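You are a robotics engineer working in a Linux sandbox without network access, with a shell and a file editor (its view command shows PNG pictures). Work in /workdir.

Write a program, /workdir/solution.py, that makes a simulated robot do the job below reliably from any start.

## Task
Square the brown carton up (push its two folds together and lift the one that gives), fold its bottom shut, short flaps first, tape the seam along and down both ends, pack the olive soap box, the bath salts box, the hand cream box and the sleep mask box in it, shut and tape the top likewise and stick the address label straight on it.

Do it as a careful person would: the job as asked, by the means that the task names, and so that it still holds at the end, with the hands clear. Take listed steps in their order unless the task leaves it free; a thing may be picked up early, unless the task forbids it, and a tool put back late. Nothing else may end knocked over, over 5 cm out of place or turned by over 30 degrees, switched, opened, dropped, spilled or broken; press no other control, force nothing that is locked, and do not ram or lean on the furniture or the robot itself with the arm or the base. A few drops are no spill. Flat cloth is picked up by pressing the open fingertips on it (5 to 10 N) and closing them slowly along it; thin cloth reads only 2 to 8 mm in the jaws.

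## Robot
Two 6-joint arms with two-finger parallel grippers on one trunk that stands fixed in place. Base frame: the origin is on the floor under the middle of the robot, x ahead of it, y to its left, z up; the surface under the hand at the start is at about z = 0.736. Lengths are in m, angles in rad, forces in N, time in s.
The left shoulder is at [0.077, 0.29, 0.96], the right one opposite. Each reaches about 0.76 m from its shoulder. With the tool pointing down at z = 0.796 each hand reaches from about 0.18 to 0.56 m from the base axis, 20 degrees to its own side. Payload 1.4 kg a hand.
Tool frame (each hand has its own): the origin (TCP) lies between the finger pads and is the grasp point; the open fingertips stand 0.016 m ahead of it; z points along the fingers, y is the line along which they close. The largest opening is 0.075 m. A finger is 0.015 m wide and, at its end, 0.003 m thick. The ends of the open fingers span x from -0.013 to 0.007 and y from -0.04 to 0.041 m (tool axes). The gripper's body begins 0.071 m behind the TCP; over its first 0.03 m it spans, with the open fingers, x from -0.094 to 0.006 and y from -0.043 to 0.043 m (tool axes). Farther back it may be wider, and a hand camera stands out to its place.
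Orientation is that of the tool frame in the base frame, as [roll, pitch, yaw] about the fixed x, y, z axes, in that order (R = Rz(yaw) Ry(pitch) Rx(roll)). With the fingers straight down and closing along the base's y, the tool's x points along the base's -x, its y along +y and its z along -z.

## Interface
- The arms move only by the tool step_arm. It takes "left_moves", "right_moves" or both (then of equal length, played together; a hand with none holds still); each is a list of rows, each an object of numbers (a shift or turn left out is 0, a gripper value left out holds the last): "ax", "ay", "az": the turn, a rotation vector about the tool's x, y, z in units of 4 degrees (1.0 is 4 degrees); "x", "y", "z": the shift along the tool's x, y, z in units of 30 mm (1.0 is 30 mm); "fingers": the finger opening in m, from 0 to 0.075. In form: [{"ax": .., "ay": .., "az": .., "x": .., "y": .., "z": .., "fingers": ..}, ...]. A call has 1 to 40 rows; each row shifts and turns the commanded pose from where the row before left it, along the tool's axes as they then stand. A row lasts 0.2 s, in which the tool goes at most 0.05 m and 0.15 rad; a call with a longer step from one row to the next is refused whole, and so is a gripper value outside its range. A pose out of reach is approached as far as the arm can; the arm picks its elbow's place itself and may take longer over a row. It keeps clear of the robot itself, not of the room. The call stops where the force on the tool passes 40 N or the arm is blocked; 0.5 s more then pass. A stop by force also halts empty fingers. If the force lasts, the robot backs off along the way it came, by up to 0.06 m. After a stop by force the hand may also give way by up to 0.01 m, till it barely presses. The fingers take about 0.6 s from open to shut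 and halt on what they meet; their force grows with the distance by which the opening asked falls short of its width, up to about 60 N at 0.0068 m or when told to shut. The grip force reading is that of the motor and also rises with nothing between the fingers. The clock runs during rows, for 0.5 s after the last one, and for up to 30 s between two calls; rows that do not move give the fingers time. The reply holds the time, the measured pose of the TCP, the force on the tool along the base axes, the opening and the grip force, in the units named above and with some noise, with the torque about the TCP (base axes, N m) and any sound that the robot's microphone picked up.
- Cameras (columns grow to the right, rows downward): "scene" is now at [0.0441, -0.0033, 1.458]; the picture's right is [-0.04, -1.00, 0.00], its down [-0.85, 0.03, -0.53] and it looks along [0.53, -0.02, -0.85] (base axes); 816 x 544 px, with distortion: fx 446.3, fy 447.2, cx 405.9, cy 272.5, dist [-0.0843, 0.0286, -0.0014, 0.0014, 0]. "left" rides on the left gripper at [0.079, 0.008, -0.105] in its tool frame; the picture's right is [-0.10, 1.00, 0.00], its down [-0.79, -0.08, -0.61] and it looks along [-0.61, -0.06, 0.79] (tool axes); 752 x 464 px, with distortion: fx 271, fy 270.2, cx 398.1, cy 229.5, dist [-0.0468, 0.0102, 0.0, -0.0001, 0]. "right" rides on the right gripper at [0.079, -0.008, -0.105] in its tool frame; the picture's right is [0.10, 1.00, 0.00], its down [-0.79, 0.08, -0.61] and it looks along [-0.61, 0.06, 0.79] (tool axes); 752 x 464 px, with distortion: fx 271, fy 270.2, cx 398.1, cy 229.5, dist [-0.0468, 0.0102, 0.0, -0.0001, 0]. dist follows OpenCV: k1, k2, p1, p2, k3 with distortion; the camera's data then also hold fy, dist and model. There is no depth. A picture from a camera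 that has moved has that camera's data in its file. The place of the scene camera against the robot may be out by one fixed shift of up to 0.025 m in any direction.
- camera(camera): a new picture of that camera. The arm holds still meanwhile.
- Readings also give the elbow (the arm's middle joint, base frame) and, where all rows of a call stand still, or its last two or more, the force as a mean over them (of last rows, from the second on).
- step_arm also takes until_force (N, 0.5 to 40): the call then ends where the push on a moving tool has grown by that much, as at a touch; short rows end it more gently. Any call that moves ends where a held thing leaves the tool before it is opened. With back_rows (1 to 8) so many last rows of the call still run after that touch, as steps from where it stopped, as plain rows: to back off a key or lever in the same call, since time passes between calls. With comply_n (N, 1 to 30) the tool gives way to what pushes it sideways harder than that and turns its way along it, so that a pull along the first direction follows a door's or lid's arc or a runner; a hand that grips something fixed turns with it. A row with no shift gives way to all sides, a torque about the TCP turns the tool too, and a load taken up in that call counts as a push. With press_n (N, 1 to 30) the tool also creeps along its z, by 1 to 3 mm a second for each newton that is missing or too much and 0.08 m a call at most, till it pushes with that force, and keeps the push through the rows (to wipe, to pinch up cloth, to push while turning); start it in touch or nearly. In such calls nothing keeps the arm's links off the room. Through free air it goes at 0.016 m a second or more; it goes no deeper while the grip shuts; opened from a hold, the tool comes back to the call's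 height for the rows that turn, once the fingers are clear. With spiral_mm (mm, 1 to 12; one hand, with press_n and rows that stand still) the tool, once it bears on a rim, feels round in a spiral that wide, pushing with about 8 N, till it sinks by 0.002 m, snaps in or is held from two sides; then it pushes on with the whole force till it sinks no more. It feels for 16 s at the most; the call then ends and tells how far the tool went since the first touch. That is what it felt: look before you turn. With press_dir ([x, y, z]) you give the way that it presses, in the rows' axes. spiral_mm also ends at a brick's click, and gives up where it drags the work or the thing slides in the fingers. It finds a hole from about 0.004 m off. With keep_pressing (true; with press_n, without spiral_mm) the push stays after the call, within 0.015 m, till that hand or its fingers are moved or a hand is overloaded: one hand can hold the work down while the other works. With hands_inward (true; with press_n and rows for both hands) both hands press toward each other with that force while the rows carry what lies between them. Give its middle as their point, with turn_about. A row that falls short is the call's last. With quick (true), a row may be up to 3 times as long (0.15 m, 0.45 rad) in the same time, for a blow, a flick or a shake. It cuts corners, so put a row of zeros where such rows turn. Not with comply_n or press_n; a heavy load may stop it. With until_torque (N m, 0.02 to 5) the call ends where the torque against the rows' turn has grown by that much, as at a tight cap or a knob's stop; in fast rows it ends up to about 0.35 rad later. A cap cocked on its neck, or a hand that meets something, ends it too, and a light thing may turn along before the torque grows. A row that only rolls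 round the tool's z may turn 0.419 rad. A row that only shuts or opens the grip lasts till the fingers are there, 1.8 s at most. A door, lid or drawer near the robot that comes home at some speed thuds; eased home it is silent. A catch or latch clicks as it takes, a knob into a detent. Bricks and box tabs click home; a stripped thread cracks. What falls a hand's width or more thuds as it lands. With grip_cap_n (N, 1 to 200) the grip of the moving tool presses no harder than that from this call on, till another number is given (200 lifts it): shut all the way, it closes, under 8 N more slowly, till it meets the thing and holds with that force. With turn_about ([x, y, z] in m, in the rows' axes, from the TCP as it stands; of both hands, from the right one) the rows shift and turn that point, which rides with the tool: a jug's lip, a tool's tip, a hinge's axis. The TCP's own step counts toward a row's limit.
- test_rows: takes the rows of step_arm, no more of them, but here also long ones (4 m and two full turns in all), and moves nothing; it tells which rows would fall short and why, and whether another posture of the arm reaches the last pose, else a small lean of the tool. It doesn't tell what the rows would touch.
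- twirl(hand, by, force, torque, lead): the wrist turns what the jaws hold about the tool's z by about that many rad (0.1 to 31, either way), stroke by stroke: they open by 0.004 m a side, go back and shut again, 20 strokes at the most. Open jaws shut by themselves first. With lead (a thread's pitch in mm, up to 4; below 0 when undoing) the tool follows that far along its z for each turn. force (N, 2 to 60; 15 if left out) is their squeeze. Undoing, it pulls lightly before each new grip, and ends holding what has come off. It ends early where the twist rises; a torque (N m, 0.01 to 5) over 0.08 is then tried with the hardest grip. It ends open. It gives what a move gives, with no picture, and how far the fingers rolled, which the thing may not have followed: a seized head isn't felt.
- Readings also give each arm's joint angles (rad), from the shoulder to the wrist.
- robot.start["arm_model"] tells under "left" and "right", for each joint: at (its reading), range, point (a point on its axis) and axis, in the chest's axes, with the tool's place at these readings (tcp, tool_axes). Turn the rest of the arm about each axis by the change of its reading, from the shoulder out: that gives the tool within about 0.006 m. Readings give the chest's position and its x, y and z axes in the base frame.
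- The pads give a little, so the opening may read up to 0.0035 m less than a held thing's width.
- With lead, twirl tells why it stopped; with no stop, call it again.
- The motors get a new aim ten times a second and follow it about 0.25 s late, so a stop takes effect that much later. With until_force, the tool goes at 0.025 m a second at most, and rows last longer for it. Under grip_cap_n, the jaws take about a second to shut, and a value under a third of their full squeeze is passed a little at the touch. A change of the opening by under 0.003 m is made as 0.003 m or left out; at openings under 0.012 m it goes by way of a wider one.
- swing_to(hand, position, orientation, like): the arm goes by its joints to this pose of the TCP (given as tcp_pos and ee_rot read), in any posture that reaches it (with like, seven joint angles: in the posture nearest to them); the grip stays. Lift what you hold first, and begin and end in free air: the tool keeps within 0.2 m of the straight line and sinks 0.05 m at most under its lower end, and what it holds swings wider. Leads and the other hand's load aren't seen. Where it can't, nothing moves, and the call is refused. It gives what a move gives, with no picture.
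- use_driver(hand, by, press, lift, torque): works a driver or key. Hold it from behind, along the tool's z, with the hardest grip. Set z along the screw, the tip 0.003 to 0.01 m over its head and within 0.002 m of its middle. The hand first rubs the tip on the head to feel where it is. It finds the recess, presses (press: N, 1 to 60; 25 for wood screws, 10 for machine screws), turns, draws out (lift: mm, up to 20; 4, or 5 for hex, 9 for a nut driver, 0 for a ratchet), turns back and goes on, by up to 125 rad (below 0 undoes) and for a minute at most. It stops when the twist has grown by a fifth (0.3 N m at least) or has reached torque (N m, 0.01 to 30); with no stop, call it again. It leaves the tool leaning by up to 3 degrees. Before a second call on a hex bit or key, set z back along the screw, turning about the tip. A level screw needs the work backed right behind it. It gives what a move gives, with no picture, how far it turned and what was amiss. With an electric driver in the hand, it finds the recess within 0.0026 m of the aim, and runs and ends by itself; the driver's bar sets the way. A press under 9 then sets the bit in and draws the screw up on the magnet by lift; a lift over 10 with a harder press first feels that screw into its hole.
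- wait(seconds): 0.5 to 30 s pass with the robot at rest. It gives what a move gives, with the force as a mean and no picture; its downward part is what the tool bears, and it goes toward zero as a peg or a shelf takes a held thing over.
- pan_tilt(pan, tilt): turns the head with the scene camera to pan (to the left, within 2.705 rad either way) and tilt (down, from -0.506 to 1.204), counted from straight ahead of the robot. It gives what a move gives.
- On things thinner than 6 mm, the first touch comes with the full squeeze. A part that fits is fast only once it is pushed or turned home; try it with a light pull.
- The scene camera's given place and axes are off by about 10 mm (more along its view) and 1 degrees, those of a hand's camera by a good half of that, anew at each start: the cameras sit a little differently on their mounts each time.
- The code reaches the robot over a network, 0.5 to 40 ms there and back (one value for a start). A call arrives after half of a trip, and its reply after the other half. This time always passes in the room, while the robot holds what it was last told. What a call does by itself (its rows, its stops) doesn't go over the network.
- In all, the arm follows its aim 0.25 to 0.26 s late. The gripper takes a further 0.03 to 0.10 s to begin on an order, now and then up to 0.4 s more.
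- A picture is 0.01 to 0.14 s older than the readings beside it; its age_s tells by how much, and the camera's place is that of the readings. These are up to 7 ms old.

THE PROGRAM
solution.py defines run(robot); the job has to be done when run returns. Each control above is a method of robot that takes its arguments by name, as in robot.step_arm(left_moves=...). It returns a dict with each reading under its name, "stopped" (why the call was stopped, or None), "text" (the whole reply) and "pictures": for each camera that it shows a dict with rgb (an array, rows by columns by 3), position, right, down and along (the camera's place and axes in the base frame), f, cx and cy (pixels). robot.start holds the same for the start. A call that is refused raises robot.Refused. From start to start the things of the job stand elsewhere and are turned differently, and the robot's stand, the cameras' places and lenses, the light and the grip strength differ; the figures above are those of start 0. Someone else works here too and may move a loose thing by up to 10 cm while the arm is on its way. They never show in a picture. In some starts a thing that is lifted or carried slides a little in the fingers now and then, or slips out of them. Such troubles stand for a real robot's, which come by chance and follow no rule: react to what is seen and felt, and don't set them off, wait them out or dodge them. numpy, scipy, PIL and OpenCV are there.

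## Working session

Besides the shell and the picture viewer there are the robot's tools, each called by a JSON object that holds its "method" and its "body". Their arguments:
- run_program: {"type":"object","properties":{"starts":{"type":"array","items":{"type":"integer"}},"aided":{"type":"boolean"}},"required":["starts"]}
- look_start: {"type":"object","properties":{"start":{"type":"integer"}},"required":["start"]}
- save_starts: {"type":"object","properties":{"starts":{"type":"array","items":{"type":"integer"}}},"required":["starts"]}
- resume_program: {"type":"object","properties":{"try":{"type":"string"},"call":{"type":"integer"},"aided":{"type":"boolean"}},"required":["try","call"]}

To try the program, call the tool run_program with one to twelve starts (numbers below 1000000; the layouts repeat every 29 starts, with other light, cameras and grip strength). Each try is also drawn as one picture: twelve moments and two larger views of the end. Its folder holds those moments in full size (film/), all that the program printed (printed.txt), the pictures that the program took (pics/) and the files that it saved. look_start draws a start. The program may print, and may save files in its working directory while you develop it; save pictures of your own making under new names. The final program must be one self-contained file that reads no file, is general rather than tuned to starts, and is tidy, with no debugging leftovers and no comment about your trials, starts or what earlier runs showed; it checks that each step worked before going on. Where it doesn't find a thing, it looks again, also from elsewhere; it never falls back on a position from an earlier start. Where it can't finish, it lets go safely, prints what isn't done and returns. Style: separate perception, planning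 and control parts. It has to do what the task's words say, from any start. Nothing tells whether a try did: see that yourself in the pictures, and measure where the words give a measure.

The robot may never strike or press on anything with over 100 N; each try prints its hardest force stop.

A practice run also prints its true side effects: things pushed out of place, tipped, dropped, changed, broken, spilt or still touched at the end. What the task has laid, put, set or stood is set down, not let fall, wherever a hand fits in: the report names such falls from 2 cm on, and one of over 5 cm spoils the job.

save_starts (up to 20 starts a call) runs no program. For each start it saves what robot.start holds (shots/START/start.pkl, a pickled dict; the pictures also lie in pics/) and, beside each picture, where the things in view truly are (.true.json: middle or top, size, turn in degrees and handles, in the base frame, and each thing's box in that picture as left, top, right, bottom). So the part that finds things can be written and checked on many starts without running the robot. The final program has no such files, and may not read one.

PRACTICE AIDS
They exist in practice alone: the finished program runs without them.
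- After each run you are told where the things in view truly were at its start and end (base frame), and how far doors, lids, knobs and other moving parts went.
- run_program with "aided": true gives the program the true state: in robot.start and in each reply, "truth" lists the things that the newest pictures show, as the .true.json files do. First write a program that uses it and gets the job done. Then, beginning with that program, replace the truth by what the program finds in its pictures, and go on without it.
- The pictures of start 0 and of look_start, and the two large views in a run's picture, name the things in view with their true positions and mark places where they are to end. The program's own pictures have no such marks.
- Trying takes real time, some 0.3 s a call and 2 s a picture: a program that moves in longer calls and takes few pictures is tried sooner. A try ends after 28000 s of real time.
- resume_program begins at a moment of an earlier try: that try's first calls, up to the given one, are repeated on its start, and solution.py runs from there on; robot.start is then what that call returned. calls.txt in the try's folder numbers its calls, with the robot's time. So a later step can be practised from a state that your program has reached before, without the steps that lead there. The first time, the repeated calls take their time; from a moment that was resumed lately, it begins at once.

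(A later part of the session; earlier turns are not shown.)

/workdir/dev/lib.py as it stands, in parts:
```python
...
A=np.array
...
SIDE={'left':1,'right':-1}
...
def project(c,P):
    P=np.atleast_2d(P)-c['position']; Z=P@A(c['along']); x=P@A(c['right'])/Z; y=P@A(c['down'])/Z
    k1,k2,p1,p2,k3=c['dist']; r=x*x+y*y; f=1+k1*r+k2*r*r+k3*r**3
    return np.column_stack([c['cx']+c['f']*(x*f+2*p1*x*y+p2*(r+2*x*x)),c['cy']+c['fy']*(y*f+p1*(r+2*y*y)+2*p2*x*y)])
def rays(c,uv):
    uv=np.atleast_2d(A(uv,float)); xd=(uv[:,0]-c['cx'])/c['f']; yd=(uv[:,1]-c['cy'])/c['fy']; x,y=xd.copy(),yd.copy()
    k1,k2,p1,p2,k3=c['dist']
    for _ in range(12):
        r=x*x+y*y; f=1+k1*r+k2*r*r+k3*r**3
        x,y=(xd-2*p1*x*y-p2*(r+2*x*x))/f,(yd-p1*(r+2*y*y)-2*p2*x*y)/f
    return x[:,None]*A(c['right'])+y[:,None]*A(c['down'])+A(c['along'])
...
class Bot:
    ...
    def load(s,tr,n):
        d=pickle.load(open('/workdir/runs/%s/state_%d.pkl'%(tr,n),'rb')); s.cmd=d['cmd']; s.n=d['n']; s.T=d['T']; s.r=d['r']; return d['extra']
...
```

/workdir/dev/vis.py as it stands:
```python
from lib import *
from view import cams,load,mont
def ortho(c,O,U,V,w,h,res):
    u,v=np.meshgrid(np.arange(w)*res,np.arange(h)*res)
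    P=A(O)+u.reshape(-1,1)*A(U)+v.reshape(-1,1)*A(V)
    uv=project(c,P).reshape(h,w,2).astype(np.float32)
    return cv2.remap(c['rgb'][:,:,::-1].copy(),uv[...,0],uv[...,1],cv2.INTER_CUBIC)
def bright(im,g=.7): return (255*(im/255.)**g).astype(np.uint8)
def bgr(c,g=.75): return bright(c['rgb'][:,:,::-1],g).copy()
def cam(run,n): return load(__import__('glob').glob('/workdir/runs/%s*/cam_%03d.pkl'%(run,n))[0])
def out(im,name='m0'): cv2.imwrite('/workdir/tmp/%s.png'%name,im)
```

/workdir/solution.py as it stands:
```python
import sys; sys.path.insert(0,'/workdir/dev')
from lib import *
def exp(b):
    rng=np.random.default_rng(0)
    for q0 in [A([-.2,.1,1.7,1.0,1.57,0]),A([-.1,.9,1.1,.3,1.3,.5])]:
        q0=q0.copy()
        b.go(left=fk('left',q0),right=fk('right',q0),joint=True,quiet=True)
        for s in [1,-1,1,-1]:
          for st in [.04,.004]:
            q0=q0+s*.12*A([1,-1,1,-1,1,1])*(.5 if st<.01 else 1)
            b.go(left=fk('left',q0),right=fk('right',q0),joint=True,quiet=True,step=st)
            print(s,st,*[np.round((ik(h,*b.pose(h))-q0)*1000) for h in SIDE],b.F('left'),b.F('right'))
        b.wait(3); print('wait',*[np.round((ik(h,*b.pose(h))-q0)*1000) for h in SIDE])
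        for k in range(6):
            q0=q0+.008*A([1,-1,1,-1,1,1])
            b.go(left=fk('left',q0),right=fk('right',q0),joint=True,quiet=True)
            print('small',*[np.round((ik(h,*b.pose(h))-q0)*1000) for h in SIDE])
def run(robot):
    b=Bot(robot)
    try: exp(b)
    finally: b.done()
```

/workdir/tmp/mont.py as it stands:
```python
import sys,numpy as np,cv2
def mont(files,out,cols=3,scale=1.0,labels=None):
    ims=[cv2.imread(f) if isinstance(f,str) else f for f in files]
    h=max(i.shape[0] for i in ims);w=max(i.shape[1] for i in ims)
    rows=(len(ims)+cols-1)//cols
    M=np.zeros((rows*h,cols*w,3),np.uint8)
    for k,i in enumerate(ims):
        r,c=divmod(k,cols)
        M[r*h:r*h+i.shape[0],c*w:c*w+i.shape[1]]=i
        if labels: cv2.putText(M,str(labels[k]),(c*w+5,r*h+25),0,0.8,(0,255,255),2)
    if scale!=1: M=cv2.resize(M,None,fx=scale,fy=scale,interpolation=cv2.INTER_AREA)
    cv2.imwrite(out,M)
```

{"method": "run_program", "body": {"starts": [14]}}

```text
start 14: the program ran to its end; ended at 45 s after 32 calls; force stops 0; side effects: none; picture: runs/008_start14/film.png
truly, at the start (base frame, m): brown carton middle [0.415, -0.135, 0.743], turned -92.0 degrees; olive soap box middle [0.365, 0.076, 0.757], turned 79.0 degrees; brown carton inside top [0.371, -0.133, 0.824], turned -92.0 degrees; bath salts box middle [0.437, 0.221, 0.763], turned 77.0 degrees; hand cream box middle [0.474, 0.082, 0.757], turned 60.0 degrees; sleep mask box middle [0.337, 0.208, 0.755], turned 159.0 degrees; address label middle [0.608, 0.067, 0.816], turned -90.0 degrees; brown carton left bottom flap middle [0.329, -0.101, 0.749], turned to 0.0 degrees (shut 90.0, open 0.0); brown carton front bottom flap middle [0.324, -0.131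, 0.743], turned to 0.0 degrees (shut 90.0, open 0.0); brown carton left wall middle [0.416, -0.104, 0.749], turned to 2.0 degrees (shut 90.0, open 0.0); brown carton back bottom flap middle [0.318, -0.291, 0.752], turned to 0.0 degrees (shut 90.0, open 0.0); brown carton back wall middle [0.409, -0.294, 0.752], turned to 178.0 degrees (shut 90.0, open 0.0); brown carton left top flap middle [0.504, -0.108, 0.749], turned to 0.0 degrees (shut 90.0, open 0.0); twine spool middle [0.407, 0.32, 0.786], turned -87.0 degrees; brown carton front top flap middle [0.507, -0.138, 0.743], turned to 0.0 degrees (shut 90.0, open 0.0); brown carton back top flap middle [0.5, -0.298, 0.752], turned to 0.0 degrees (shut 90.0, open 0.0)
truly, at the end (base frame, m): brown carton middle [0.415, -0.135, 0.743], turned -92.0 degrees; olive soap box middle [0.365, 0.076, 0.757], turned 79.0 degrees; brown carton inside top [0.371, -0.133, 0.824], turned -92.0 degrees; bath salts box middle [0.437, 0.221, 0.763], turned 77.0 degrees; hand cream box middle [0.474, 0.082, 0.757], turned 60.0 degrees; sleep mask box middle [0.337, 0.208, 0.755], turned 159.0 degrees; address label middle [0.608, 0.067, 0.816], turned -90.0 degrees; toilet roll middle [0.628, 0.324, 0.792], turned 93.0 degrees; leaflet middle [0.801, -0.246, 0.874], turned -68.0 degrees; toilet roll middle [0.817, 0.345, 0.792], turned 163.0 degrees; toilet roll middle [0.847, 0.167, 0.792], turned -127.0 degrees; brown carton back top flap middle [0.5, -0.298, 0.752], turned to 0.0 degrees (shut 90.0, open 0.0); label feeder middle [0.634, 0.067, 0.778], turned -90.0 degrees; brown carton front top flap middle [0.507, -0.138, 0.743], turned to 0.0 degrees (shut 90.0, open 0.0); brown carton left top flap middle [0.504, -0.108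, 0.749], turned to 0.0 degrees (shut 90.0, open 0.0); twine spool middle [0.407, 0.32, 0.786], turned -87.0 degrees
truly, parts that move: brown carton left bottom flap turns from 90 (shut) to 0 (open) degrees: 0 at the start, 0 to 0 on the way, 0 at the end; brown carton front bottom flap turns from 90 (shut) to 0 (open) degrees: 0 at the start, 0 to 0 on the way, 0 at the end; brown carton left wall turns from 90 (shut) to 0 (open) degrees: 2 at the start, 2 to 2 on the way, 2 at the end; brown carton back bottom flap turns from 90 (shut) to 0 (open) degrees: 0 at the start, 0 to 0 on the way, 0 at the end; brown carton back wall turns from 90 (shut) to 0 (open) degrees: 178 at the start, 178 to 178 on the way, 178 at the end; brown carton left top flap turns from 90 (shut) to 0 (open) degrees: 0 at the start, 0 to 0 on the way, 0 at the end; brown carton front top flap turns from 90 (shut) to 0 (open) degrees: 0 at the start, 0 to 0 on the way, 0 at the end; brown carton back top flap turns from 90 (shut) to 0 (open) degrees: 0 at the start, 0 to 0 on the way, 0 at the end
. -19.  18.  -6.  -0.] [2.1 1.4 0.7] [ 3.1 -1.8  1.5]
1 0.004 [ -8.  10.  -6.   6. -13.  -8.] [ -7.  11. -10.  10.  -7.  -7.] [ 2.7 -0.3  1.6] [ 2.6 -0.7  1.9]
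-1 0.04 [ 5. -8.  6. -4.  3.  3.] [  3. -14.  14. -10.   5.   3.] [-3.2 -1.2 -1.9] [-2.2  0.5 -1.2]
-1 0.004 [ 6. -9. 11. -9.  7.  6.] [  4.  -6.   9. -10.   7.   0.] [-1.6 -0.9 -0.6] [-2.2  1.1 -1.8]
1 0.04 [ -5.  13. -13.  11.  -6.  -3.] [ -9.  10. -10.   9. -11.  -7.] [ 4.1 -0.7  1.7] [ 3.4 -1.   2. ]
1 0.004 [ -9.  11.  -8.   9. -10.  -6.] [ -6.  14. -12.  14.  -8.  -7.] [4.  1.  2.6] [ 2.5 -0.5  0.8]
-1 0.04 [ 7. -5.  7. -9.  8.  5.] [  6. -10.   9.  -8.   4.   6.] [-1.9 -0.8 -2.4] [-2.9  1.2 -2.1]
-1 0.004 [  6. -11.  12. -13.   9.   5.] [ 3. -3.  2. -1.  6.  3.] [-3.1 -1.2 -3.5] [-3.3  1.  -2.1]
wait [  4.  -7.   9. -12.   8.   4.] [ 3. -3.  2. -1.  6.  3.]
small [-1.  1. -0. -1.  1. -2.] [-0.  3. -5.  5. -0. -2.]
small [-6.  9. -6.  6. -6. -8.] [ -5.  11. -11.  10.  -3.  -6.]
small [ -4.  16. -15.  12.  -5.  -3.] [ -6.  11.  -8.   9. -10. -11.]
small [ -8.  17. -13.  12. -12. -10.] [ -5.  16. -16.  16.  -7.  -9.]
small [ -5.  19. -11.  11.  -6.  -7.] [ -9.  13.  -9.  11. -12.  -9.]
small [-6. 12. -3.  6. -8. -2.] [ -4.  15. -11.  14.  -5.  -9.]
1 0.04 [ -0.  24. -11.  16.  -7.  -4.] [ -3.  29. -16.  26.  -7.  -8.] [ 2.1  0.9 -1. ] [ 3.3  0.  -0.1]
1 0.004 [ -7.  28. -20.  19. -10.  -4.] [ -3.  23. -16.  22.  -2.  -6.] [5.7 0.5 0.6] [3.7 0.6 0. ]
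-1 0.04 [  2. -22.  14. -19.   9.   9.] [  0. -14.   8. -18.   4.   5.] [ 1.1 -1.6  0.4] [-4.2  0.2  0.5]
-1 0.004 [  4. -16.  15. -18.   9.   6.] [  6. -20.  12. -16.  11.   7.] [-5.  -0.9 -0.9] [-1.7  1.  -0.3]
1 0.04 [ 0. 22. -5. 11. -2. -4.] [-1. 14. -8. 19. -9. -7.] [ 7.2 -0.5  0.2] [ 6.9 -0.2  0.2]
1 0.004 [-5. 21. -4.  7. -6. -6.] [ -7.  24.  -9.  13. -11.  -7.] [ 4.3  1.1 -0.6] [ 3.8  0.1 -1. ]
-1 0.04 [  1. -15.   9.  -8.   9.   4.] [ 2. -5. -7. -2.  8.  1.] [-6.6 -1.   0.1] [-5.5  1.1 -0.1]
-1 0.004 [  5. -16.  15. -10.  12.   2.] [  5. -17.  16. -14.   8.   8.] [-3.7 -0.5  0.5] [-3.3  0.5 -0.1]
wait [  6. -16.  15. -10.  12.   2.] [  5. -18.  16. -13.   8.   8.]
small [-1. -8.  3.  1.  5. -3.] [ 1. -9. -1.  3.  2.  0.]
small [-4.  0. -9.  6. -1. -6.] [-5. -1. -5.  2. -6. -7.]
small [ -8.   8. -15.  12.  -7. -13.] [-5.  7. -3.  3. -7. -8.]
small [ -6.  17. -14.   6.  -5. -10.] [ -5.  14. -12.  13.  -7.  -9.]
small [-5. 21. -5.  1. -4. -8.] [ -7.  22. -11.   6. -10. -10.]
small [ -7.  26. -13.  10.  -7. -12.] [ -5.  26. -17.  13.  -8.  -8.]
```

```bash
cd /workdir; cat $(ls -d runs/* | tail -1)/printed.txt | head -16
```

```text
1 0.04 [ -7.  15. -12.  11. -14.  -4.] [ -2.  17. -19.  18.  -6.  -0.] [2.1 1.4 0.7] [ 3.1 -1.8  1.5]
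1 0.004 [ -8.  10.  -6.   6. -13.  -8.] [ -7.  11. -10.  10.  -7.  -7.] [ 2.7 -0.3  1.6] [ 2.6 -0.7  1.9]
-1 0.04 [ 5. -8.  6. -4.  3.  3.] [  3. -14.  14. -10.   5.   3.] [-3.2 -1.2 -1.9] [-2.2  0.5 -1.2]
-1 0.004 [ 6. -9. 11. -9.  7.  6.] [  4.  -6.   9. -10.   7.   0.] [-1.6 -0.9 -0.6] [-2.2  1.1 -1.8]
1 0.04 [ -5.  13. -13.  11.  -6.  -3.] [ -9.  10. -10.   9. -11.  -7.] [ 4.1 -0.7  1.7] [ 3.4 -1.   2. ]
1 0.004 [ -9.  11.  -8.   9. -10.  -6.] [ -6.  14. -12.  14.  -8.  -7.] [4.  1.  2.6] [ 2.5 -0.5  0.8]
-1 0.04 [ 7. -5.  7. -9.  8.  5.] [  6. -10.   9.  -8.   4.   6.] [-1.9 -0.8 -2.4] [-2.9  1.2 -2.1]
-1 0.004 [  6. -11.  12. -13.   9.   5.] [ 3. -3.  2. -1.  6.  3.] [-3.1 -1.2 -3.5] [-3.3  1.  -2.1]
wait [  4.  -7.   9. -12.   8.   4.] [ 3. -3.  2. -1.  6.  3.]
small [-1.  1. -0. -1.  1. -2.] [-0.  3. -5.  5. -0. -2.]
small [-6.  9. -6.  6. -6. -8.] [ -5.  11. -11.  10.  -3.  -6.]
small [ -4.  16. -15.  12.  -5.  -3.] [ -6.  11.  -8.   9. -10. -11.]
small [ -8.  17. -13.  12. -12. -10.] [ -5.  16. -16.  16.  -7.  -9.]
small [ -5.  19. -11.  11.  -6.  -7.] [ -9.  13.  -9.  11. -12.  -9.]
small [-6. 12. -3.  6. -8. -2.] [ -4.  15. -11.  14.  -5.  -9.]
1 0.04 [ -0.  24. -11.  16.  -7.  -4.] [ -3.  29. -16.  26.  -7.  -8.] [ 2.1  0.9 -1. ] [ 3.3  0.  -0.1]
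```

```bash
cd /workdir
cat > tmp/t.py <<'E'
import sys;sys.path.insert(0,'dev')
from vis import *
res=[];ims=[]
for s in range(29):
  d=pickle.load(open('shots/%d/start.pkl'%s,'rb'))
  for h in SIDE:
    c=d['pictures'][h];p=A(d[h+'_tcp_pos']);R=Rot.from_euler('xyz',d[h+'_ee_rot']).as_matrix()
    g=cv2.GaussianBlur(c['rgb'].astype(np.float32),(0,0),.7);row=[]
    for y in(-.039,.039):
        u=project(c,p+R@[.004,y,.016])[0];b=project(c,p+R@[-.008,y*1.15,-.02])[0].astype(int)
        col=np.median(g[b[1]-3:b[1]+4,b[0]-3:b[0]+4].reshape(-1,3),0)
        D=np.log(g+5)-np.log(col+5);l=D.mean(2);m=((np.linalg.norm(D-l[...,None],axis=2)<.09)&(l<.35)).astype(np.uint8)
        x0,y0=int(u[0])-30,int(u[1])-30;m=m[y0:y0+75,x0:x0+60];m=cv2.morphologyEx(m,cv2.MORPH_OPEN,np.ones((3,3)))
        n,lab=cv2.connectedComponents(m);k=np.bincount(lab[-1][lab[-1]>0],minlength=1).argmax();ys,xs=np.nonzero(lab==k)
        top=ys.min();w=(ys==top+2).sum()
        if k==0 or top<3 or w>10: break
        t=A([xs[ys<=top+2].mean()+x0,top+y0-.5]);r=R.T@rays(c,t)[0];o=R.T@(A(c['position'])-p);row.append(o+r*(.016-o[2])/r[2])
    if len(row)==2: res.append([h=='left',*row[0][:2],*row[1][:2],d[h+'_grip_width']])
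res=A(res)
for k in(1,0):
    r=res[res[:,0]==k];print(len(r),np.median(r,0),r.std(0),np.median(r[:,4]-r[:,2]),np.std(r[:,4]-r[:,2]))
E
python3 tmp/t.py
```

```text
28 [ 1.      0.0048 -0.0392  0.0049  0.0397  0.075 ] [0.     0.0043 0.0031 0.0044 0.0039 0.0001] 0.07991138289353963 0.002994151654899536
29 [ 0.      0.0034 -0.0397  0.0031  0.0395  0.075 ] [0.     0.004  0.0031 0.0039 0.0037 0.0001] 0.07792449873959137 0.0037154243714116043
```

```bash
mkdir -p /workdir/src; cd /workdir; cat > src/00_base.py <<'E'
"""Make up a flat carton, pack four boxes in it, tape it and label it, with two arms.

The parts, in order: geometry and the robot's model, control, perception, planning, the job.
Poses are (position, rotation matrix) in the base frame; lengths are in m and angles in rad.
"""
import itertools

import cv2
import numpy as np
from scipy.optimize import least_squares, minimize
from scipy.spatial.transform import Rotation

# ======================================================================================
# Geometry
# ======================================================================================

rad, deg, norm = np.radians, np.degrees, np.linalg.norm
X, Y, UP = np.eye(3)


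def vec(*values):
    return np.array(values, float)


def unit(v):
    return np.asarray(v, float) / norm(v)


def level(v):
    """The horizontal direction of a vector."""
    return unit([v[0], v[1], 0.0])


def cross(a, b):
    return vec(a[1] * b[2] - a[2] * b[1], a[2] * b[0] - a[0] * b[2], a[0] * b[1] - a[1] * b[0])


def heading(v):
    return np.arctan2(v[1], v[0])


def wrap(angle, period=2 * np.pi):
    return (angle + period / 2) % period - period / 2


def rot_x(a):
    c, s = np.cos(a), np.sin(a)
    return np.array([[1, 0, 0], [0, c, -s], [0, s, c]])


def rot_y(a):
    c, s = np.cos(a), np.sin(a)
    return np.array([[c, 0, s], [0, 1, 0], [-s, 0, c]])


def rot_z(a):
    c, s = np.cos(a), np.sin(a)
    return np.array([[c, -s, 0], [s, c, 0], [0, 0, 1]])


def turn(v):
    """The rotation matrix of a rotation vector."""
    return cv2.Rodrigues(np.asarray(v, float))[0]


def turn_of(R):
    """The rotation vector of a rotation matrix."""
    return Rotation.from_matrix(R).as_rotvec()


def compose(a, b):
    return a[0] + a[1] @ b[0], a[1] @ b[1]


def invert(a):
    return -a[1].T @ a[0], a[1].T


def place(pose, points):
    """Points given in a pose's frame, in the outer frame."""
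    return pose[0] + np.asarray(points, float) @ pose[1].T


def local(pose, points):
    """Points given in the outer frame, in a pose's frame."""
    return (np.asarray(points, float) - pose[0]) @ pose[1]


def shifted(pose, by):
    return pose[0] + by, pose[1]


def swung(pose, pivot, rotation):
    """The pose turned about a point by a rotation vector."""
    Q = turn(rotation)
    return pivot + Q @ (pose[0] - pivot), Q @ pose[1]


def blend(a, b, t):
    return a[0] + (b[0] - a[0]) * t, a[1] @ turn(turn_of(a[1].T @ b[1]) * t)


def apart(a, b):
    """Distance and angle between two poses."""
    return norm(a[0] - b[0]), np.arccos(np.clip((np.sum(a[1] * b[1]) - 1) / 2, -1, 1))


# ======================================================================================
# The robot's model
# ======================================================================================

HANDS = ("left", "right")
SIDE = {"left": 1, "right": -1}
OTHER = {"left": "right", "right": "left"}
DOWN = np.diag([-1.0, 1.0, -1.0])
OPEN = 0.075
TIP = vec(0.0, 0.0, 0.016)                    # end of the fingers, tool frame
JOINT_MIN = vec(-2.58, -1.535, 0.035, -1.535, 0.035, -2.059)
JOINT_MAX = vec(2.58, 2.059, 3.054, 1.535, 3.106, 2.059)
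UPPER_ARM, FOREARM, WRIST_LINK = 0.264, vec(0.245, 0.0, 0.06), 0.074
WRIST_TO_TCP = vec(0.044, 0.0, 0.1663)
FLEX = vec(0.0, 0.7, 1.0, 6.0, 3.0, 0.0) * 1e-3   # give of the joints that the motors miss, rad per N m


def shoulder(hand):
    return vec(0.06, 0.3 * SIDE[hand], 0.96)


def chain(hand, q):
    """Tool pose, and a point and the axis of each joint."""
    s = SIDE[hand]
    R1 = rot_z(-s * q[0])
    p1 = shoulder(hand)
    p2 = p1 + 0.02 * R1[:, 0]
    p3 = p2 + R1 @ vec(np.sin(q[1]), 0, np.cos(q[1])) * UPPER_ARM
    p4 = p3 + R1 @ rot_y(q[1] + q[2] - np.pi / 2) @ FOREARM
    R4 = R1 @ rot_y(q[1] + q[2] + q[3] - np.pi)
    p5 = p4 - WRIST_LINK * R4[:, 2]
    R5 = R4 @ rot_x(s * (q[4] - np.pi / 2))
    R = R5 @ rot_z(s * q[5]) @ DOWN
    points = np.array([p1, p2, p3, p4, p5, p5])
    axes = np.array([-s * UP, R1[:, 1], R1[:, 1], R1[:, 1], s * R4[:, 0], s * R5[:, 2]])
    return (p5 + R @ WRIST_TO_TCP, R), points, axes


def forward(hand, q):
    return chain(hand, q)[0]


def inverse(hand, pose):
    """Joint angles for a tool pose, and by how far the arm is too short (it is stretched then)."""
    s = SIDE[hand]
    w = pose[0] - pose[1] @ WRIST_TO_TCP - shoulder(hand)
    yaw = heading(w)
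    R = rot_z(-yaw) @ pose[1]
    pitch = np.arctan2(R[0, 2], R[2, 2])
    r = np.hypot(w[0], w[1]) - 0.02 - WRIST_LINK * np.sin(pitch)
    z = w[2] - WRIST_LINK * np.cos(pitch)
    fore, d = norm(FOREARM), max(np.hypot(r, z), 1e-6)
    c = (d * d + UPPER_ARM ** 2 - fore ** 2) / (2 * d * UPPER_ARM)
    q2 = np.arctan2(r, z) - np.arccos(np.clip(c, -1, 1))
    q3 = np.arctan2(r - UPPER_ARM * np.sin(q2), z - UPPER_ARM * np.cos(q2)) + np.arctan2(FOREARM[2], FOREARM[0]) - q2
    M = rot_y(pitch - np.pi).T @ R @ DOWN
    q = vec(-s * yaw, q2, q3 % (2 * np.pi), wrap(pitch - q2 - q3),
            np.pi / 2 + s * np.arctan2(-M[1, 2], M[2, 2]), s * np.arctan2(-M[0, 1], M[0, 0]))
    return q, d - UPPER_ARM - fore


def joints(hand, pose):
    return inverse(hand, pose)[0]


def slack(hand, pose):
    """How far inside its reach a pose is for an arm, in rad of the tightest joint; below 0 is outside."""
    q, short = inverse(hand, pose)
    return min((q - JOINT_MIN).min(), (JOINT_MAX - q).min(), -12.0 * (short + 0.002))


def gravity_torques(hand, q):
    (_, R), points, axes = chain(hand, q)
    p2, p3, p4, p5 = points[1:5]
    centres = np.array([p2, (p2 + p3) / 2, (p3 + p4) / 2, 0.3 * p4 + 0.7 * p5, p5 + 0.03 * R[:, 2], p5 + 0.085 * R[:, 2]])
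    weights = 9.81 * vec(0.0, 1.24, 0.85, 0.46, 0.35, 0.51)
    arms = np.cumsum((weights[:, None] * centres)[::-1], 0)[::-1] - np.cumsum(weights[::-1])[::-1, None] * points
    return arms[:, 0] * axes[:, 1] - arms[:, 1] * axes[:, 0]


def tool(yaw=0.0, pitch=0.0, roll=0.0):
    """Tool rotation from degrees: pitch 0 points down and 90 level, toward the heading yaw."""
    return rot_z(rad(yaw)) @ rot_y(-rad(pitch)) @ DOWN @ rot_z(rad(roll))


def holding(point, R, at=TIP):
    """The tool pose with rotation R that brings its own point `at` to a point."""
    return np.asarray(point, float) - R @ at, R


class Unfinished(Exception):
    """A step cannot be done; the text says which."""
E
cat > src/10_control.py <<'E'


# ======================================================================================
# Control: moving the arms and taking pictures
# ======================================================================================

class View:
    """A picture with its camera."""

    def __init__(self, name, picture, q):
        self.name, self.q, self.rgb = name, q, picture["rgb"]
        self.told = (np.array(picture["position"], float),
                     Rotation.from_matrix(np.column_stack([picture[k] for k in ("right", "down", "along")])).as_matrix())
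        self.pose = self.told
        self.focal = vec(picture["f"], picture.get("fy", picture["f"]))
        self.centre = vec(picture["cx"], picture["cy"])
        self.dist = np.array(picture.get("dist", np.zeros(5)), float)

    def _distortion(self, x, y):
        k1, k2, p1, p2, k3 = self.dist
        r = np.minimum(x * x + y * y, 4.0)
        return 1 + r * (k1 + r * (k2 + r * k3)), 2 * p1 * x * y + p2 * (r + 2 * x * x), p1 * (r + 2 * y * y) + 2 * p2 * x * y

    def project(self, points, pose=None):
        P = local(pose or self.pose, points)
        depth = np.maximum(P[..., 2], 1e-3)
        x, y = P[..., 0] / depth, P[..., 1] / depth
        gain, dx, dy = self._distortion(x, y)
        return np.stack([x * gain + dx, y * gain + dy], -1) * self.focal + self.centre

    def rays(self, pixels):
        xd, yd = np.moveaxis((np.asarray(pixels, float) - self.centre) / self.focal, -1, 0)
        x, y = xd, yd
        for _ in range(10):
            gain, dx, dy = self._distortion(x, y)
            x, y = (xd - dx) / gain, (yd - dy) / gain
        return np.stack([x, y, np.ones_like(x)], -1) @ self.pose[1].T

    def at_height(self, pixels, z):
        rays = self.rays(pixels)
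        return self.pose[0] + rays * (z - self.pose[0][2]) / rays[..., 2:]


class Errors:
    """What the readings miss: the joints' offsets and how the cameras really sit."""

    def __init__(self):
        self.offset = {hand: np.zeros(6) for hand in HANDS}
        self.mount = {name: np.zeros(6) for name in HANDS + ("scene",)}

    def true_joints(self, hand, q):
        return q + self.offset[hand] + FLEX * gravity_torques(hand, q)

    def read_joints(self, hand, q):
        return q - self.offset[hand] - FLEX * gravity_torques(hand, q)

    def camera_pose(self, view):
        mount = self.mount[view.name]
        pose = compose(view.told, (mount[:3], turn(mount[3:])))
        if view.name == "scene":
            return pose
        q = view.q[view.name]
        in_tool = compose(invert(forward(view.name, q)), pose)
        return compose(forward(view.name, self.true_joints(view.name, q)), in_tool)


class Rig:
    """The robot, moved in true poses: makes up for the readings' errors, friction and loads."""

    ROW_SHIFT, ROW_TURN = 0.044, 0.135

    def __init__(self, robot):
        self.robot, self.reading, self.errors = robot, robot.start, Errors()
        self.sent = {hand: self.read_pose(hand) for hand in HANDS}
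        self.aim = {hand: self.pose(hand) for hand in HANDS}
        self.lead = {hand: np.zeros(6) for hand in HANDS}
        self.trim = {hand: np.zeros(6) for hand in HANDS}
        self.opening = {hand: self.width(hand) for hand in HANDS}

    def call(self, name, **arguments):
        reply = getattr(self.robot, name)(**arguments)
        if "left_tcp_pos" in reply:
            self.reading = reply
        return reply

    def read_pose(self, hand):
        return (np.array(self.reading[hand + "_tcp_pos"]),
                Rotation.from_euler("xyz", self.reading[hand + "_ee_rot"]).as_matrix())

    def read_joints(self, hand):
        coarse = np.array(self.reading[hand + "_joint angles"])[[0, 1, 3, 4, 5, 6]]
        fine = joints(hand, self.read_pose(hand))
        return fine if np.abs(fine - coarse).max() < 0.02 else coarse

    def joints(self, hand):
        return self.errors.true_joints(hand, self.read_joints(hand))

    def pose(self, hand):
        return forward(hand, self.joints(hand))

    def width(self, hand):
        return self.reading[hand + "_grip_width"]

    def force(self, hand):
        return np.array(self.reading[hand + "_ft_force"])

    def lag(self, hand, at=TIP):
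        """Where a point of the tool is, less where it was aimed."""
        return place(self.pose(hand), at) - place(self.aim[hand], at)

    def look(self, name="scene"):
        picture = self.call("camera", camera=name)["pictures"][name]
        view = View(name, picture, {hand: self.read_joints(hand) for hand in HANDS})
        view.pose = self.errors.camera_pose(view)
        view.arms = {hand: (self.joints(hand), self.width(hand)) for hand in HANDS}
        return view

    def turn_head(self, pan, tilt):
        self.call("pan_tilt", pan=float(pan), tilt=float(tilt))

    def wait(self, seconds):
        self.call("wait", seconds=float(seconds))

    def _commands(self, hand, poses):
        """What to command for these true poses, with the lead that overcomes each joint's friction."""
        before, lead, commands, leads = joints(hand, self.aim[hand]), self.lead[hand], [], []
        for pose in poses:
            q = joints(hand, pose)
            friction = vec(0.005, 0.006, 0.009, 0.009, 0.007, 0.006)
            friction[1] += 0.0011 * abs(gravity_torques(hand, q)[1])
            lead = np.clip(lead + 3.0 * (q - before), -friction, friction)
            wanted = self.errors.read_joints(hand, q) + lead + self.trim[hand]
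            wanted[2] = max(wanted[2], 0.3)
            commands.append(forward(hand, np.clip(wanted, JOINT_MIN + 0.003, JOINT_MAX - 0.003)))
            leads.append(lead)
            before = q
        return commands, leads

    def follow(self, paths, fingers=None, hold=0):
        """Play a pose per row for each hand named. False if the robot stopped on the way."""
        count = max(len(path) for path in paths.values()) + hold
        paths = {hand: list(path) + [path[-1]] * (count - len(path)) for hand, path in paths.items()}
        self.opening.update(fingers or {})
        plans = {hand: self._commands(hand, path) for hand, path in paths.items()}
        steps = []
        for i in range(count):
            ends = {hand: (plan[0][i - 1] if i else self.sent[hand], plan[0][i]) for hand, plan in plans.items()}
            parts = int(max(np.max(np.divide(apart(*pair), (0.049, 0.147))) for pair in ends.values())) + 1
            steps += [(i, {hand: blend(*pair, (k + 1) / parts) for hand, pair in ends.items()}) for k in range(parts)]
        for first in range(0, len(steps), 40):
            moves = {hand + "_moves": [] for hand in paths}
            for i, step in steps[first:first + 40]:
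                for hand, command in step.items():
                    shift, R = compose(invert(self.sent[hand]), command)
                    row = dict(zip(("x", "y", "z", "ax", "ay", "az"), np.r_[shift / 0.03, deg(turn_of(R)) / 4].tolist()))
                    if fingers and hand in fingers:
                        row["fingers"] = float(np.clip(fingers[hand], 0.0, OPEN))
                    moves[hand + "_moves"].append(row)
                    self.sent[hand], self.aim[hand], self.lead[hand] = command, paths[hand][i], plans[hand][1][i]
            reply = self.call("step_arm", **moves)
            if reply["stopped"] or "out of reach" in reply["text"]:
                for hand in paths:
                    self.sent[hand], self.aim[hand] = self.read_pose(hand), self.pose(hand)
                    self.lead[hand] = np.zeros(6)
                return False
        return True

    def move(self, step=0.03, fingers=None, hold=0, **ways):
        """Move each hand named in straight lines through its poses, the hands in step with each other."""
        ways = {hand: way if isinstance(way, list) else [way] for hand, way in ways.items()}
        legs = max(len(way) for way in ways.values())
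        ways = {hand: [self.aim[hand]] + way + [way[-1]] * (legs - len(way)) for hand, way in ways.items()}
        limit = (min(step, self.ROW_SHIFT), min(5 * step, self.ROW_TURN))
        paths = {hand: [] for hand in ways}
        for i in range(legs):
            rows = int(max(np.max(np.divide(apart(way[i], way[i + 1]), limit)) for way in ways.values())) + 1
            for hand, way in ways.items():
                paths[hand] += [blend(way[i], way[i + 1], (k + 1) / rows) for k in range(rows)]
        return self.follow(paths, fingers, hold)

    def sweep(self, step=0.04, fingers=None, **ways):
        """Like move, but evenly in the joints: for long ways through free air."""
        poses = {}
        for hand, way in ways.items():
            stops = [joints(hand, pose) for pose in [self.aim[hand]] + (way if isinstance(way, list) else [way])]
            poses[hand] = [forward(hand, a + (b - a) * t) for a, b in zip(stops, stops[1:])
                           for t in np.linspace(0, 1, 2 + int(np.abs(b - a).max() / 0.02))[1:]]
        limit = (min(step, self.ROW_SHIFT), min(5 * step, self.ROW_TURN))
        paths = {}
        for hand, dense in poses.items():
            paths[hand], last = [], self.aim[hand]
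            for pose, following in zip(dense, dense[1:] + [None]):
                if following is None or np.max(np.divide(apart(last, following), limit)) > 1:
                    paths[hand].append(pose)
                    last = pose
        return self.follow(paths, fingers)

    def grip(self, rows=4, **openings):
        return self.follow({hand: [self.aim[hand]] * rows for hand in openings}, openings)

    def settle(self, *hands, rounds=2, within=0.0015):
        """In free air: trim the commands until the hands are where they are aimed."""
        for _ in range(rounds):
            off = [hand for hand in hands if norm(self.lag(hand)) > within or apart(self.pose(hand), self.aim[hand])[1] > 0.012]
            if not off:
                return
            for hand in off:
                error = joints(hand, self.aim[hand]) - self.joints(hand)
                self.trim[hand] = np.clip(self.trim[hand] + error, -0.25, 0.25)
            self.follow({hand: [self.aim[hand]] for hand in off})
E
cat > src/20_calib.py <<'E'


# ======================================================================================
# Perception: the carton's measures, the flat carton, and the robot's own errors
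# ======================================================================================

LONG, SHORT, BOARD = 0.22, 0.16, 0.004        # the carton's inner length and width, its board
FLAP = 0.081
LONG_HINGE, SHORT_HINGE = 0.0505, 0.0465      # from the middle of the walls to the flaps' creases
INSET = 0.003                                 # of a flap's side from its wall's corner


def sample(image, pixels):
    """An image's values at pixels of any shape."""
    flat = np.clip(np.reshape(pixels, (-1, 2)), -10, 1e4).astype(np.float32)
    padded = np.zeros((-(-len(flat) // 1024) * 1024, 2), np.float32)
    padded[:len(flat)] = flat
    values = cv2.remap(image, padded.reshape(-1, 1024, 2), None, cv2.INTER_LINEAR, borderValue=0)
    return values.reshape((-1,) + image.shape[2:])[:len(flat)].reshape(np.shape(pixels)[:-1] + image.shape[2:])


def log_colours(view, blur=0.7):
    return np.log(cv2.GaussianBlur(view.rgb.astype(np.float32), (0, 0), blur) + 6)


def likeness(colours, colour, hue=0.09, light=0.35):
    """1 where log colours are like a colour, falling to 0; differences in brightness count less."""
    difference = colours - np.float32(colour)
    brightness = difference.mean(-1)
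    tint = norm(difference - brightness[..., None], axis=-1)
    return np.exp(-0.5 * ((tint / hue) ** 2 + (brightness / light) ** 2)).astype(np.float32)


def unhidden(view):
    """1 where a picture shows the room and not the camera's own gripper."""
    mask = np.ones(view.rgb.shape[:2], np.float32)
    if view.name != "scene":
        q, width = view.arms[view.name]
        pose = forward(view.name, q)
        body = [(x, y, z) for x in (-0.09, 0.004) for y in (-0.05, 0.05) for z in (-0.09, -0.066)]
        parts = [body] + [[(x, s * (width / 2 + y), z) for x, y, z in (
            (0.012, -0.005, 0.022), (0.012, 0.011, 0.022), (0.0, 0.042, -0.06), (0.0, -0.005, -0.07),
            (-0.08, -0.005, -0.07), (-0.015, -0.005, 0.016))] for s in (-1, 1)]
        for part in parts:
            corners = np.clip(view.project(place(pose, part)), -2000, 2000).astype(np.int32)
            cv2.fillConvexPoly(mask, cv2.convexHull(corners), 0)
    mask[:3] = mask[-3:] = mask[:, :3] = mask[:, -3:] = 0
    return mask


def nudged(pose, x):
    """A pose shifted by x[:3] and turned on the spot by x[3:]."""
    return pose[0] + x[:3], turn(x[3:6]) @ pose[1]


def flat_outline():
    """Points on the outline of the flat carton's upper face and in its slits, their normals, and which are slits."""
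    half, slit = (LONG + SHORT) / 2, (SHORT - LONG) / 2
    short, long = SHORT_HINGE + FLAP, LONG_HINGE + FLAP
    lines = [((-half, -0.046), (-half, 0.046), -X, False), ((half, -0.05), (half, 0.05), X, False)]
    for s in (-1, 1):
        lines += [((INSET - half, s * short), (slit - INSET, s * short), s * Y, False),
                  ((slit + INSET, s * long), (half - INSET, s * long), s * Y, False),
                  ((INSET - half, s * 0.05), (INSET - half, s * short), -X, False),
                  ((half - INSET, s * 0.054), (half - INSET, s * long), X, False),
                  ((slit, s * 0.055), (slit, s * 0.122), X, True)]
    points, normals, slits = [], [], []
    for a, b, normal, is_slit in lines:
        count = int(norm(np.subtract(a, b)) / 0.008)
        for x, y in np.linspace(a, b, 2 * count + 1)[1::2]:
            points.append((x, y, np.interp(x, (-half, slit), (0.008, 0.0136))))
            normals.append(normal)
            slits.append(is_slit)
    return np.array(points), np.array(normals), np.array(slits)


def across(view, points, along, pose=None):
    """Pixels of points on lines, and the unit normals of those lines in the picture."""
    pixels = view.project(points, pose)
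    tangent = view.project(points + 0.002 * along, pose) - pixels
    tangent /= np.maximum(norm(tangent, axis=1), 1e-9)[:, None]
    return pixels, np.column_stack([-tangent[:, 1], tangent[:, 0]])


def sight_flat_carton(view, carton, reaches=(50, 50, 35, 20, 10, 5, 3, 3)):
    """The camera's pose in the flat carton's frame and its weights, from the carton's outline; None if unclear."""
    points, normals, slits = flat_outline()
    colours, visible = log_colours(view, 0.6), unhidden(view)
    smooth = cv2.GaussianBlur(view.rgb.astype(np.float32), (0, 0), 0.5)
    start = compose(invert(carton), view.pose)
    inside = view.project([(x, y, 0.013) for x in np.arange(-0.14, 0.15, 0.02) for y in np.arange(-0.08, 0.09, 0.02)], start)
    board = sample(colours, inside)[sample(visible, inside) > 0.99]
    board = board[board[:, 0] - board[:, 2] > 0.2]
    if len(board) < 10:
        return None
    alike = likeness(colours, np.median(board, 0))
    x = np.zeros(6)
    for reach in reaches:
        pose = nudged(start, x)
        pixels, n = across(view, points, np.cross(normals, UP), pose)
        n *= np.sign(np.sum(n * (view.project(points + 0.002 * normals, pose) - pixels), 1))[:, None]
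        coarse = reach > 5
        pitch, k = (1.0 if coarse else 0.25), 6
        offsets = np.arange(-reach - k * pitch, reach + k * pitch + 0.01, pitch)
        lines = pixels[:, None] + n[:, None] * offsets[:, None]
        shown, profile = sample(visible, lines) > 0.99, sample(smooth, lines)
        inner = sample(alike, lines) if coarse else -norm(profile - profile[:, :4].mean(1, keepdims=True), axis=2) / 40
        sums, j = np.cumsum(np.pad(inner, ((0, 0), (1, 0))), 1), np.arange(k, len(offsets) - k)
        score = (sums[:, j] - sums[:, j - k] - sums[:, j + k + 1] + sums[:, j + 1]) / k
        grey = profile[slits].mean(2)
        score[slits] = 0 if coarse else (grey[:, j - k] + grey[:, j + k] - 2 * grey[:, j]) / 60
        score *= shown[:, j - k] & shown[:, j] & shown[:, j + k]
        best = score.argmax(1)
        good = (score.max(1) > 0.3) & (coarse | ((best > 0) & (best < len(j) - 1)))
        if good.sum() < 30:
            return None
        found, sigma = (pixels + n * offsets[j[best]][:, None])[good], max(reach / 8, 0.4)

        def misses(x):
            return np.sum((view.project(points[good], nudged(start, x)) - found) * n[good], 1)

        fit = least_squares(lambda x: np.r_[misses(x) / sigma, x / np.repeat([0.04, 0.12], 3)], x, loss="cauchy", x_scale=0.01)
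        x = fit.x
    close = np.abs(misses(x)) < 1
    if close.sum() < 60:
        return None
    J = fit.jac[:len(close)][close]
    covariance = 4 * np.linalg.inv(J.T @ J + 1e-3 * np.eye(6)) + np.diag(np.repeat([0.0006, 0.002], 3) ** 2)
    return nudged(start, x), np.linalg.inv(np.linalg.cholesky(covariance))


def fingertip_model(width):
    return np.array([(0.004, s * (width / 2 + 0.002), 0.016) for s in (-1, 1)])


def find_fingertips(views):
    """Pixels of the two open fingertips, from pictures of one hand camera with changing backgrounds."""
    view = views[0]
    pose = forward(view.name, view.q[view.name])
    colours = np.array([log_colours(v, 0.6) for v in views])
    tips = []
    for tip in fingertip_model(view.arms[view.name][1]):
        root = view.project(place(pose, tip * vec(-2.0, 1.15, -1.25)), view.told).astype(int)
        x0, y0 = view.project(place(pose, tip), view.told).astype(int) - (35, 40)
        own = np.median(colours[:, root[1] - 3:root[1] + 4, root[0] - 3:root[0] + 4], axis=(1, 2))
        finger = np.mean([likeness(c[y0:y0 + 85, x0:x0 + 70], o, 0.1, 0.4) for c, o in zip(colours, own)], 0)
        floor, peak = np.median(finger[:10]), np.percentile(finger[-15:], 90)
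        _, labels = cv2.connectedComponents(np.uint8(finger > (floor + peak) / 2))
        label = np.bincount(labels[-1], minlength=2)[1:].argmax() + 1
        rows, columns = np.nonzero(labels == label)
        if not len(rows) or rows.min() < 3 or np.sum(rows == rows.min() + 2) > 12:
            return None
        tips.append((columns[rows <= rows.min() + 2].mean() + x0, rows.min() + y0 - 0.5))
    return np.array(tips)


def calibrate(errors, carton, sightings, tips):
    """Fit the robot's errors and the flat carton's pose to sightings of the carton and of the fingertips."""
    spread = np.r_[np.tile(np.r_[rad([0.6, 0.6, 0.6, 2.0, 2.0, 2.0]), [0.004] * 3, rad([0.7] * 3)], 2),
                   [0.012] * 3, rad([1.2] * 3), 0.03, 0.03, 0.02, 0.1]

    def adopt(x):
        for i, hand in enumerate(HANDS):
            errors.offset[hand], errors.mount[hand] = x[12 * i:12 * i + 6], x[12 * i + 6:12 * i + 12]
        errors.mount["scene"] = x[24:30]
        return carton[0] + x[30:33], rot_z(x[33]) @ carton[1]

    def misses(z):
        frame = invert(adopt(z * spread))
        parts = [z]
        for view, (seen, weights) in sightings:
            p, R = compose(frame, errors.camera_pose(view))
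            parts.append(weights @ np.r_[p - seen[0], turn_of(R @ seen[1].T)])
        for view, pixels in tips:
            q, width = view.q[view.name], view.arms[view.name][1]
            pose = forward(view.name, errors.true_joints(view.name, q))
            parts.append((view.project(place(pose, fingertip_model(width)), errors.camera_pose(view)) - pixels).ravel() / 1.2)
        return np.concatenate(parts)

    fit = least_squares(misses, np.zeros(len(spread)), loss="soft_l1", f_scale=1.5, max_nfev=15, diff_step=None)
    return adopt(fit.x * spread), np.sqrt(np.mean(fit.fun[len(spread):] ** 2))
E
cat > dev/build.py <<'E'
import glob
def source(): return ''.join(open(f).read() for f in sorted(glob.glob('/workdir/src/*.py')))
if __name__=='__main__': open('/workdir/solution.py','w').write(source())
E
cat > dev/dev.py <<'E'
"dev helpers: all of src plus logging, truth, snapshots"
import sys,pickle,os,glob,types
sys.path.insert(0,'/workdir/dev');sys.path.insert(0,'/workdir/tmp')
_m=types.ModuleType('sol');sys.modules['sol']=_m
for _f in sorted(glob.glob('/workdir/src/*.py')): exec(compile(open(_f).read(),_f,'exec'),_m.__dict__)
from sol import *
import sol
from mont import mont
np.set_printoptions(precision=4,suppress=True,linewidth=190)
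class Spy:
    def __init__(s,robot): s.robot=robot;s.start=robot.start;s.Refused=robot.Refused;s.n=0;s.T={};s.now={};s.note(robot.start)
    def note(s,r):
        s.now={t['name']:t for t in r.get('truth') or []};s.T.update(s.now)
    def __getattr__(s,name):
        def f(**kw):
            s.n+=1;r=getattr(s.robot,name)(**kw);s.note(r)
            ex=[l for l in r['text'].split('\n') if not l.startswith(('t:','left_','right_','chest','head','taken')) and 'joints allow' not in l]
            if ex: print('  #%d'%s.n,' | '.join(ex)[:300])
            return r
        return f
_look=Rig.look
def look(s,name='scene'):
    v=_look(s,name);v.truth=dict(s.robot.now);v.n=s.robot.n;v.aim=dict(s.aim)
    d=dict(v.__dict__);pickle.dump(d,open('view_%04d.pkl'%s.robot.n,'wb'));return v
Rig.look=look
def show(rig,*hands,tag=''):
    print('#%d %s'%(rig.robot.n,tag),' | '.join('%s %s lag%s a%s F%s w%.1f'%(h[0],np.round(place(rig.pose(h),TIP),3),np.round(rig.lag(h)*1000).astype(int),np.round(deg(turn_of(rig.pose(h)[1]@rig.aim[h][1].T))).astype(int),np.round(rig.force(h)).astype(int),rig.width(h)*1000) for h in hands or HANDS))
def state(rig,cam='scene',extra=()):
    T=rig.look(cam).truth if cam else rig.robot.now
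    c=T.get('brown carton',{})
    print('   #%d CARTON'%rig.robot.n,c.get('centre'),c.get('yaw'),c.get('tilt'),' '.join('%s=%g'%(''.join(w[0] for w in k.split()[2:]),v['now']) for k,v in sorted(T.items()) if 'now' in v),*[(k,T[k]['centre'],T[k]['yaw'],T[k]['tilt']) for k in extra if k in T])
    return T
def snap(rig,name,obj=None):
    r=rig.robot;rig.robot=None;rd=rig.reading;rig.reading={k:v for k,v in rd.items() if k!='pictures'}
    pickle.dump((rig,obj,r.n,r.T),open('snap_%s.pkl'%name,'wb'));rig.robot=r;print('SNAP',name,'call',r.n)
def rundir(run): return glob.glob('/workdir/runs/%s*'%run)[0]
def restore(robot,run,name):
    rig,obj,n,T=pickle.load(open(rundir(run)+'/snap_%s.pkl'%name,'rb'));rig.robot=robot;robot.n=n;robot.T={**T,**robot.T};return rig,obj
def loadview(f):
    v=View.__new__(View);v.__dict__.update(pickle.load(open(f,'rb')));return v
def views(run): return [loadview(f) for f in sorted(glob.glob(rundir(run)+'/view_*.pkl'))]
def view(run,n): return loadview(rundir(run)+'/view_%04d.pkl'%n)
def bgr(v,g=.75): return (255*(v.rgb[:,:,::-1]/255.)**g).astype(np.uint8).copy()
def out(im): cv2.imwrite('/workdir/tmp/m0.png',im)
def true_flat(T):
    c=T['brown carton inside'];R=rot_z(rad(c['yaw']));p=np.array(c['top'])+R@[.08,.0443,0];p[2]=c['top'][2]-.084;return p,R
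E
cat > dev/mk.sh <<'E'
#!/bin/bash
{ echo "import sys; sys.path.insert(0,'/workdir/dev')"; echo "from dev import *"; cat; cat <<'X'
def run(robot):
    exp(Spy(robot))
X
} > /workdir/solution.py
E
cat > dev/v.py <<'E'
from dev import *
import argparse
ap=argparse.ArgumentParser();ap.add_argument('run',nargs='?');ap.add_argument('-s',default=':');ap.add_argument('-c',type=int,default=4);ap.add_argument('-z',type=float,default=1);ap.add_argument('--hz',type=float);ap.add_argument('--crop',default='250,60,750,440');ap.add_argument('--hcrop');ap.add_argument('-n');ap.add_argument('-k');ap.add_argument('--noflip',action='store_true')
a=ap.parse_args()
run=a.run or sorted(os.listdir('/workdir/runs'))[-1]
fs=sorted(glob.glob(rundir(run)+'/view_*.pkl'))
if a.k: fs=[f for f in fs if any((lambda r:int(r[0])<=int(f[-8:-4])<=int(r[-1]))(k.split('-')) for k in a.k.split(','))]
V=[loadview(f) for f in fs]
if a.n: V=[v for v in V if v.name in a.n.split(',')]
V=eval('V[%s]'%a.s);ims=[]
for v in V:
    im=bgr(v);cr=a.crop if v.name=='scene' else a.hcrop;z=a.z if v.name=='scene' else (a.hz or a.z*(1 if a.hcrop else .665))
    if cr: x0,y0,x1,y1=map(int,cr.split(','));im=im[y0:y1,x0:x1]
    if v.name!='scene' and not a.noflip: im=im[::-1,::-1]
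    ims.append(cv2.resize(im,None,fx=z,fy=z,interpolation=cv2.INTER_CUBIC if z>1 else cv2.INTER_AREA))
mont(ims,'/workdir/tmp/m0.png',min(a.c,len(ims)),1,[v.n for v in V])
E
cat >> dev/dev.py <<'E'
def calib_poses(hand,C,n=8):
    rng=np.random.default_rng(1);Q=[];s=SIDE[hand]
    cp0=vec(.079,.008*s,-.105);z=vec(-.61,-.06*s,.79);dn=vec(-.79,0,-.61)
    while len(Q)<120:
        p=vec(rng.uniform(.27,.55),rng.uniform(-.6,.3),rng.uniform(.93,1.06));R=tool(rng.uniform(-130,130),rng.uniform(-10,60),rng.uniform(-70,70))
        cp=p+R@cp0;v=R.T@(C-cp)
        if cp[2]<.92 or cp[0]<.22 or v@z<.1 or abs(v[1]/(v@z))>.4 or not -.5<(v@dn)/(v@z)<-.2 or not .27<norm(v)<.5 or slack(hand,(p,R))<.12: continue
        Q.append(joints(hand,(p,R)))
    Q=np.array(Q);pick=[0]
    while len(pick)<n: pick.append(int(np.min([norm(Q-Q[k],axis=1) for k in pick],0).argmax()))
    return [Q[k] for k in pick]
PARK={'left':(vec(.22,.47,1.0),tool(25,10)),'right':(vec(.2,-.6,1.0),tool(-35,10))}
def do_calib(rig,carton):
    rig.sweep(**PARK);rig.turn_head(-.15,1.0);V=[rig.look()];tips=[]
    for h in HANDS:
        Q=calib_poses(h,carton[0]);q0=rig.joints(h);W=[]
        while Q:
            q0=Q.pop(int(np.argmin([np.abs(q-q0).sum() for q in Q])));rig.sweep(**{h:forward(h,q0)});W.append(rig.look(h))
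        rig.sweep(**{h:PARK[h]});V+=W;t=find_fingertips(W);print('tips',t)
        if t is not None: tips.append((W[0],t))
    for reaches in [(50,50,35,20,10,5,3,3),(10,5,3,3)]:
        S=[(v,sight_flat_carton(v,carton,reaches)) for v in V];S=[s for s in S if s[1]]
        carton,rms=calibrate(rig.errors,carton,S,tips);print(len(S),'of',len(V),'rms',rms,carton[0],deg(heading(carton[1][:,0])))
        for v in V: v.pose=rig.errors.camera_pose(v)
    for h in HANDS: rig.aim[h]=rig.pose(h);print(h,deg(rig.errors.offset[h]),rig.errors.mount[h])
    return carton
E
dev/mk.sh <<'E'
def exp(robot):
    rig=Rig(robot);c0=true_flat(robot.T);print('true',c0[0],deg(heading(c0[1][:,0])))
    carton=do_calib(rig,c0);snap(rig,'cal',carton)
E
```

```text
(no output)
```

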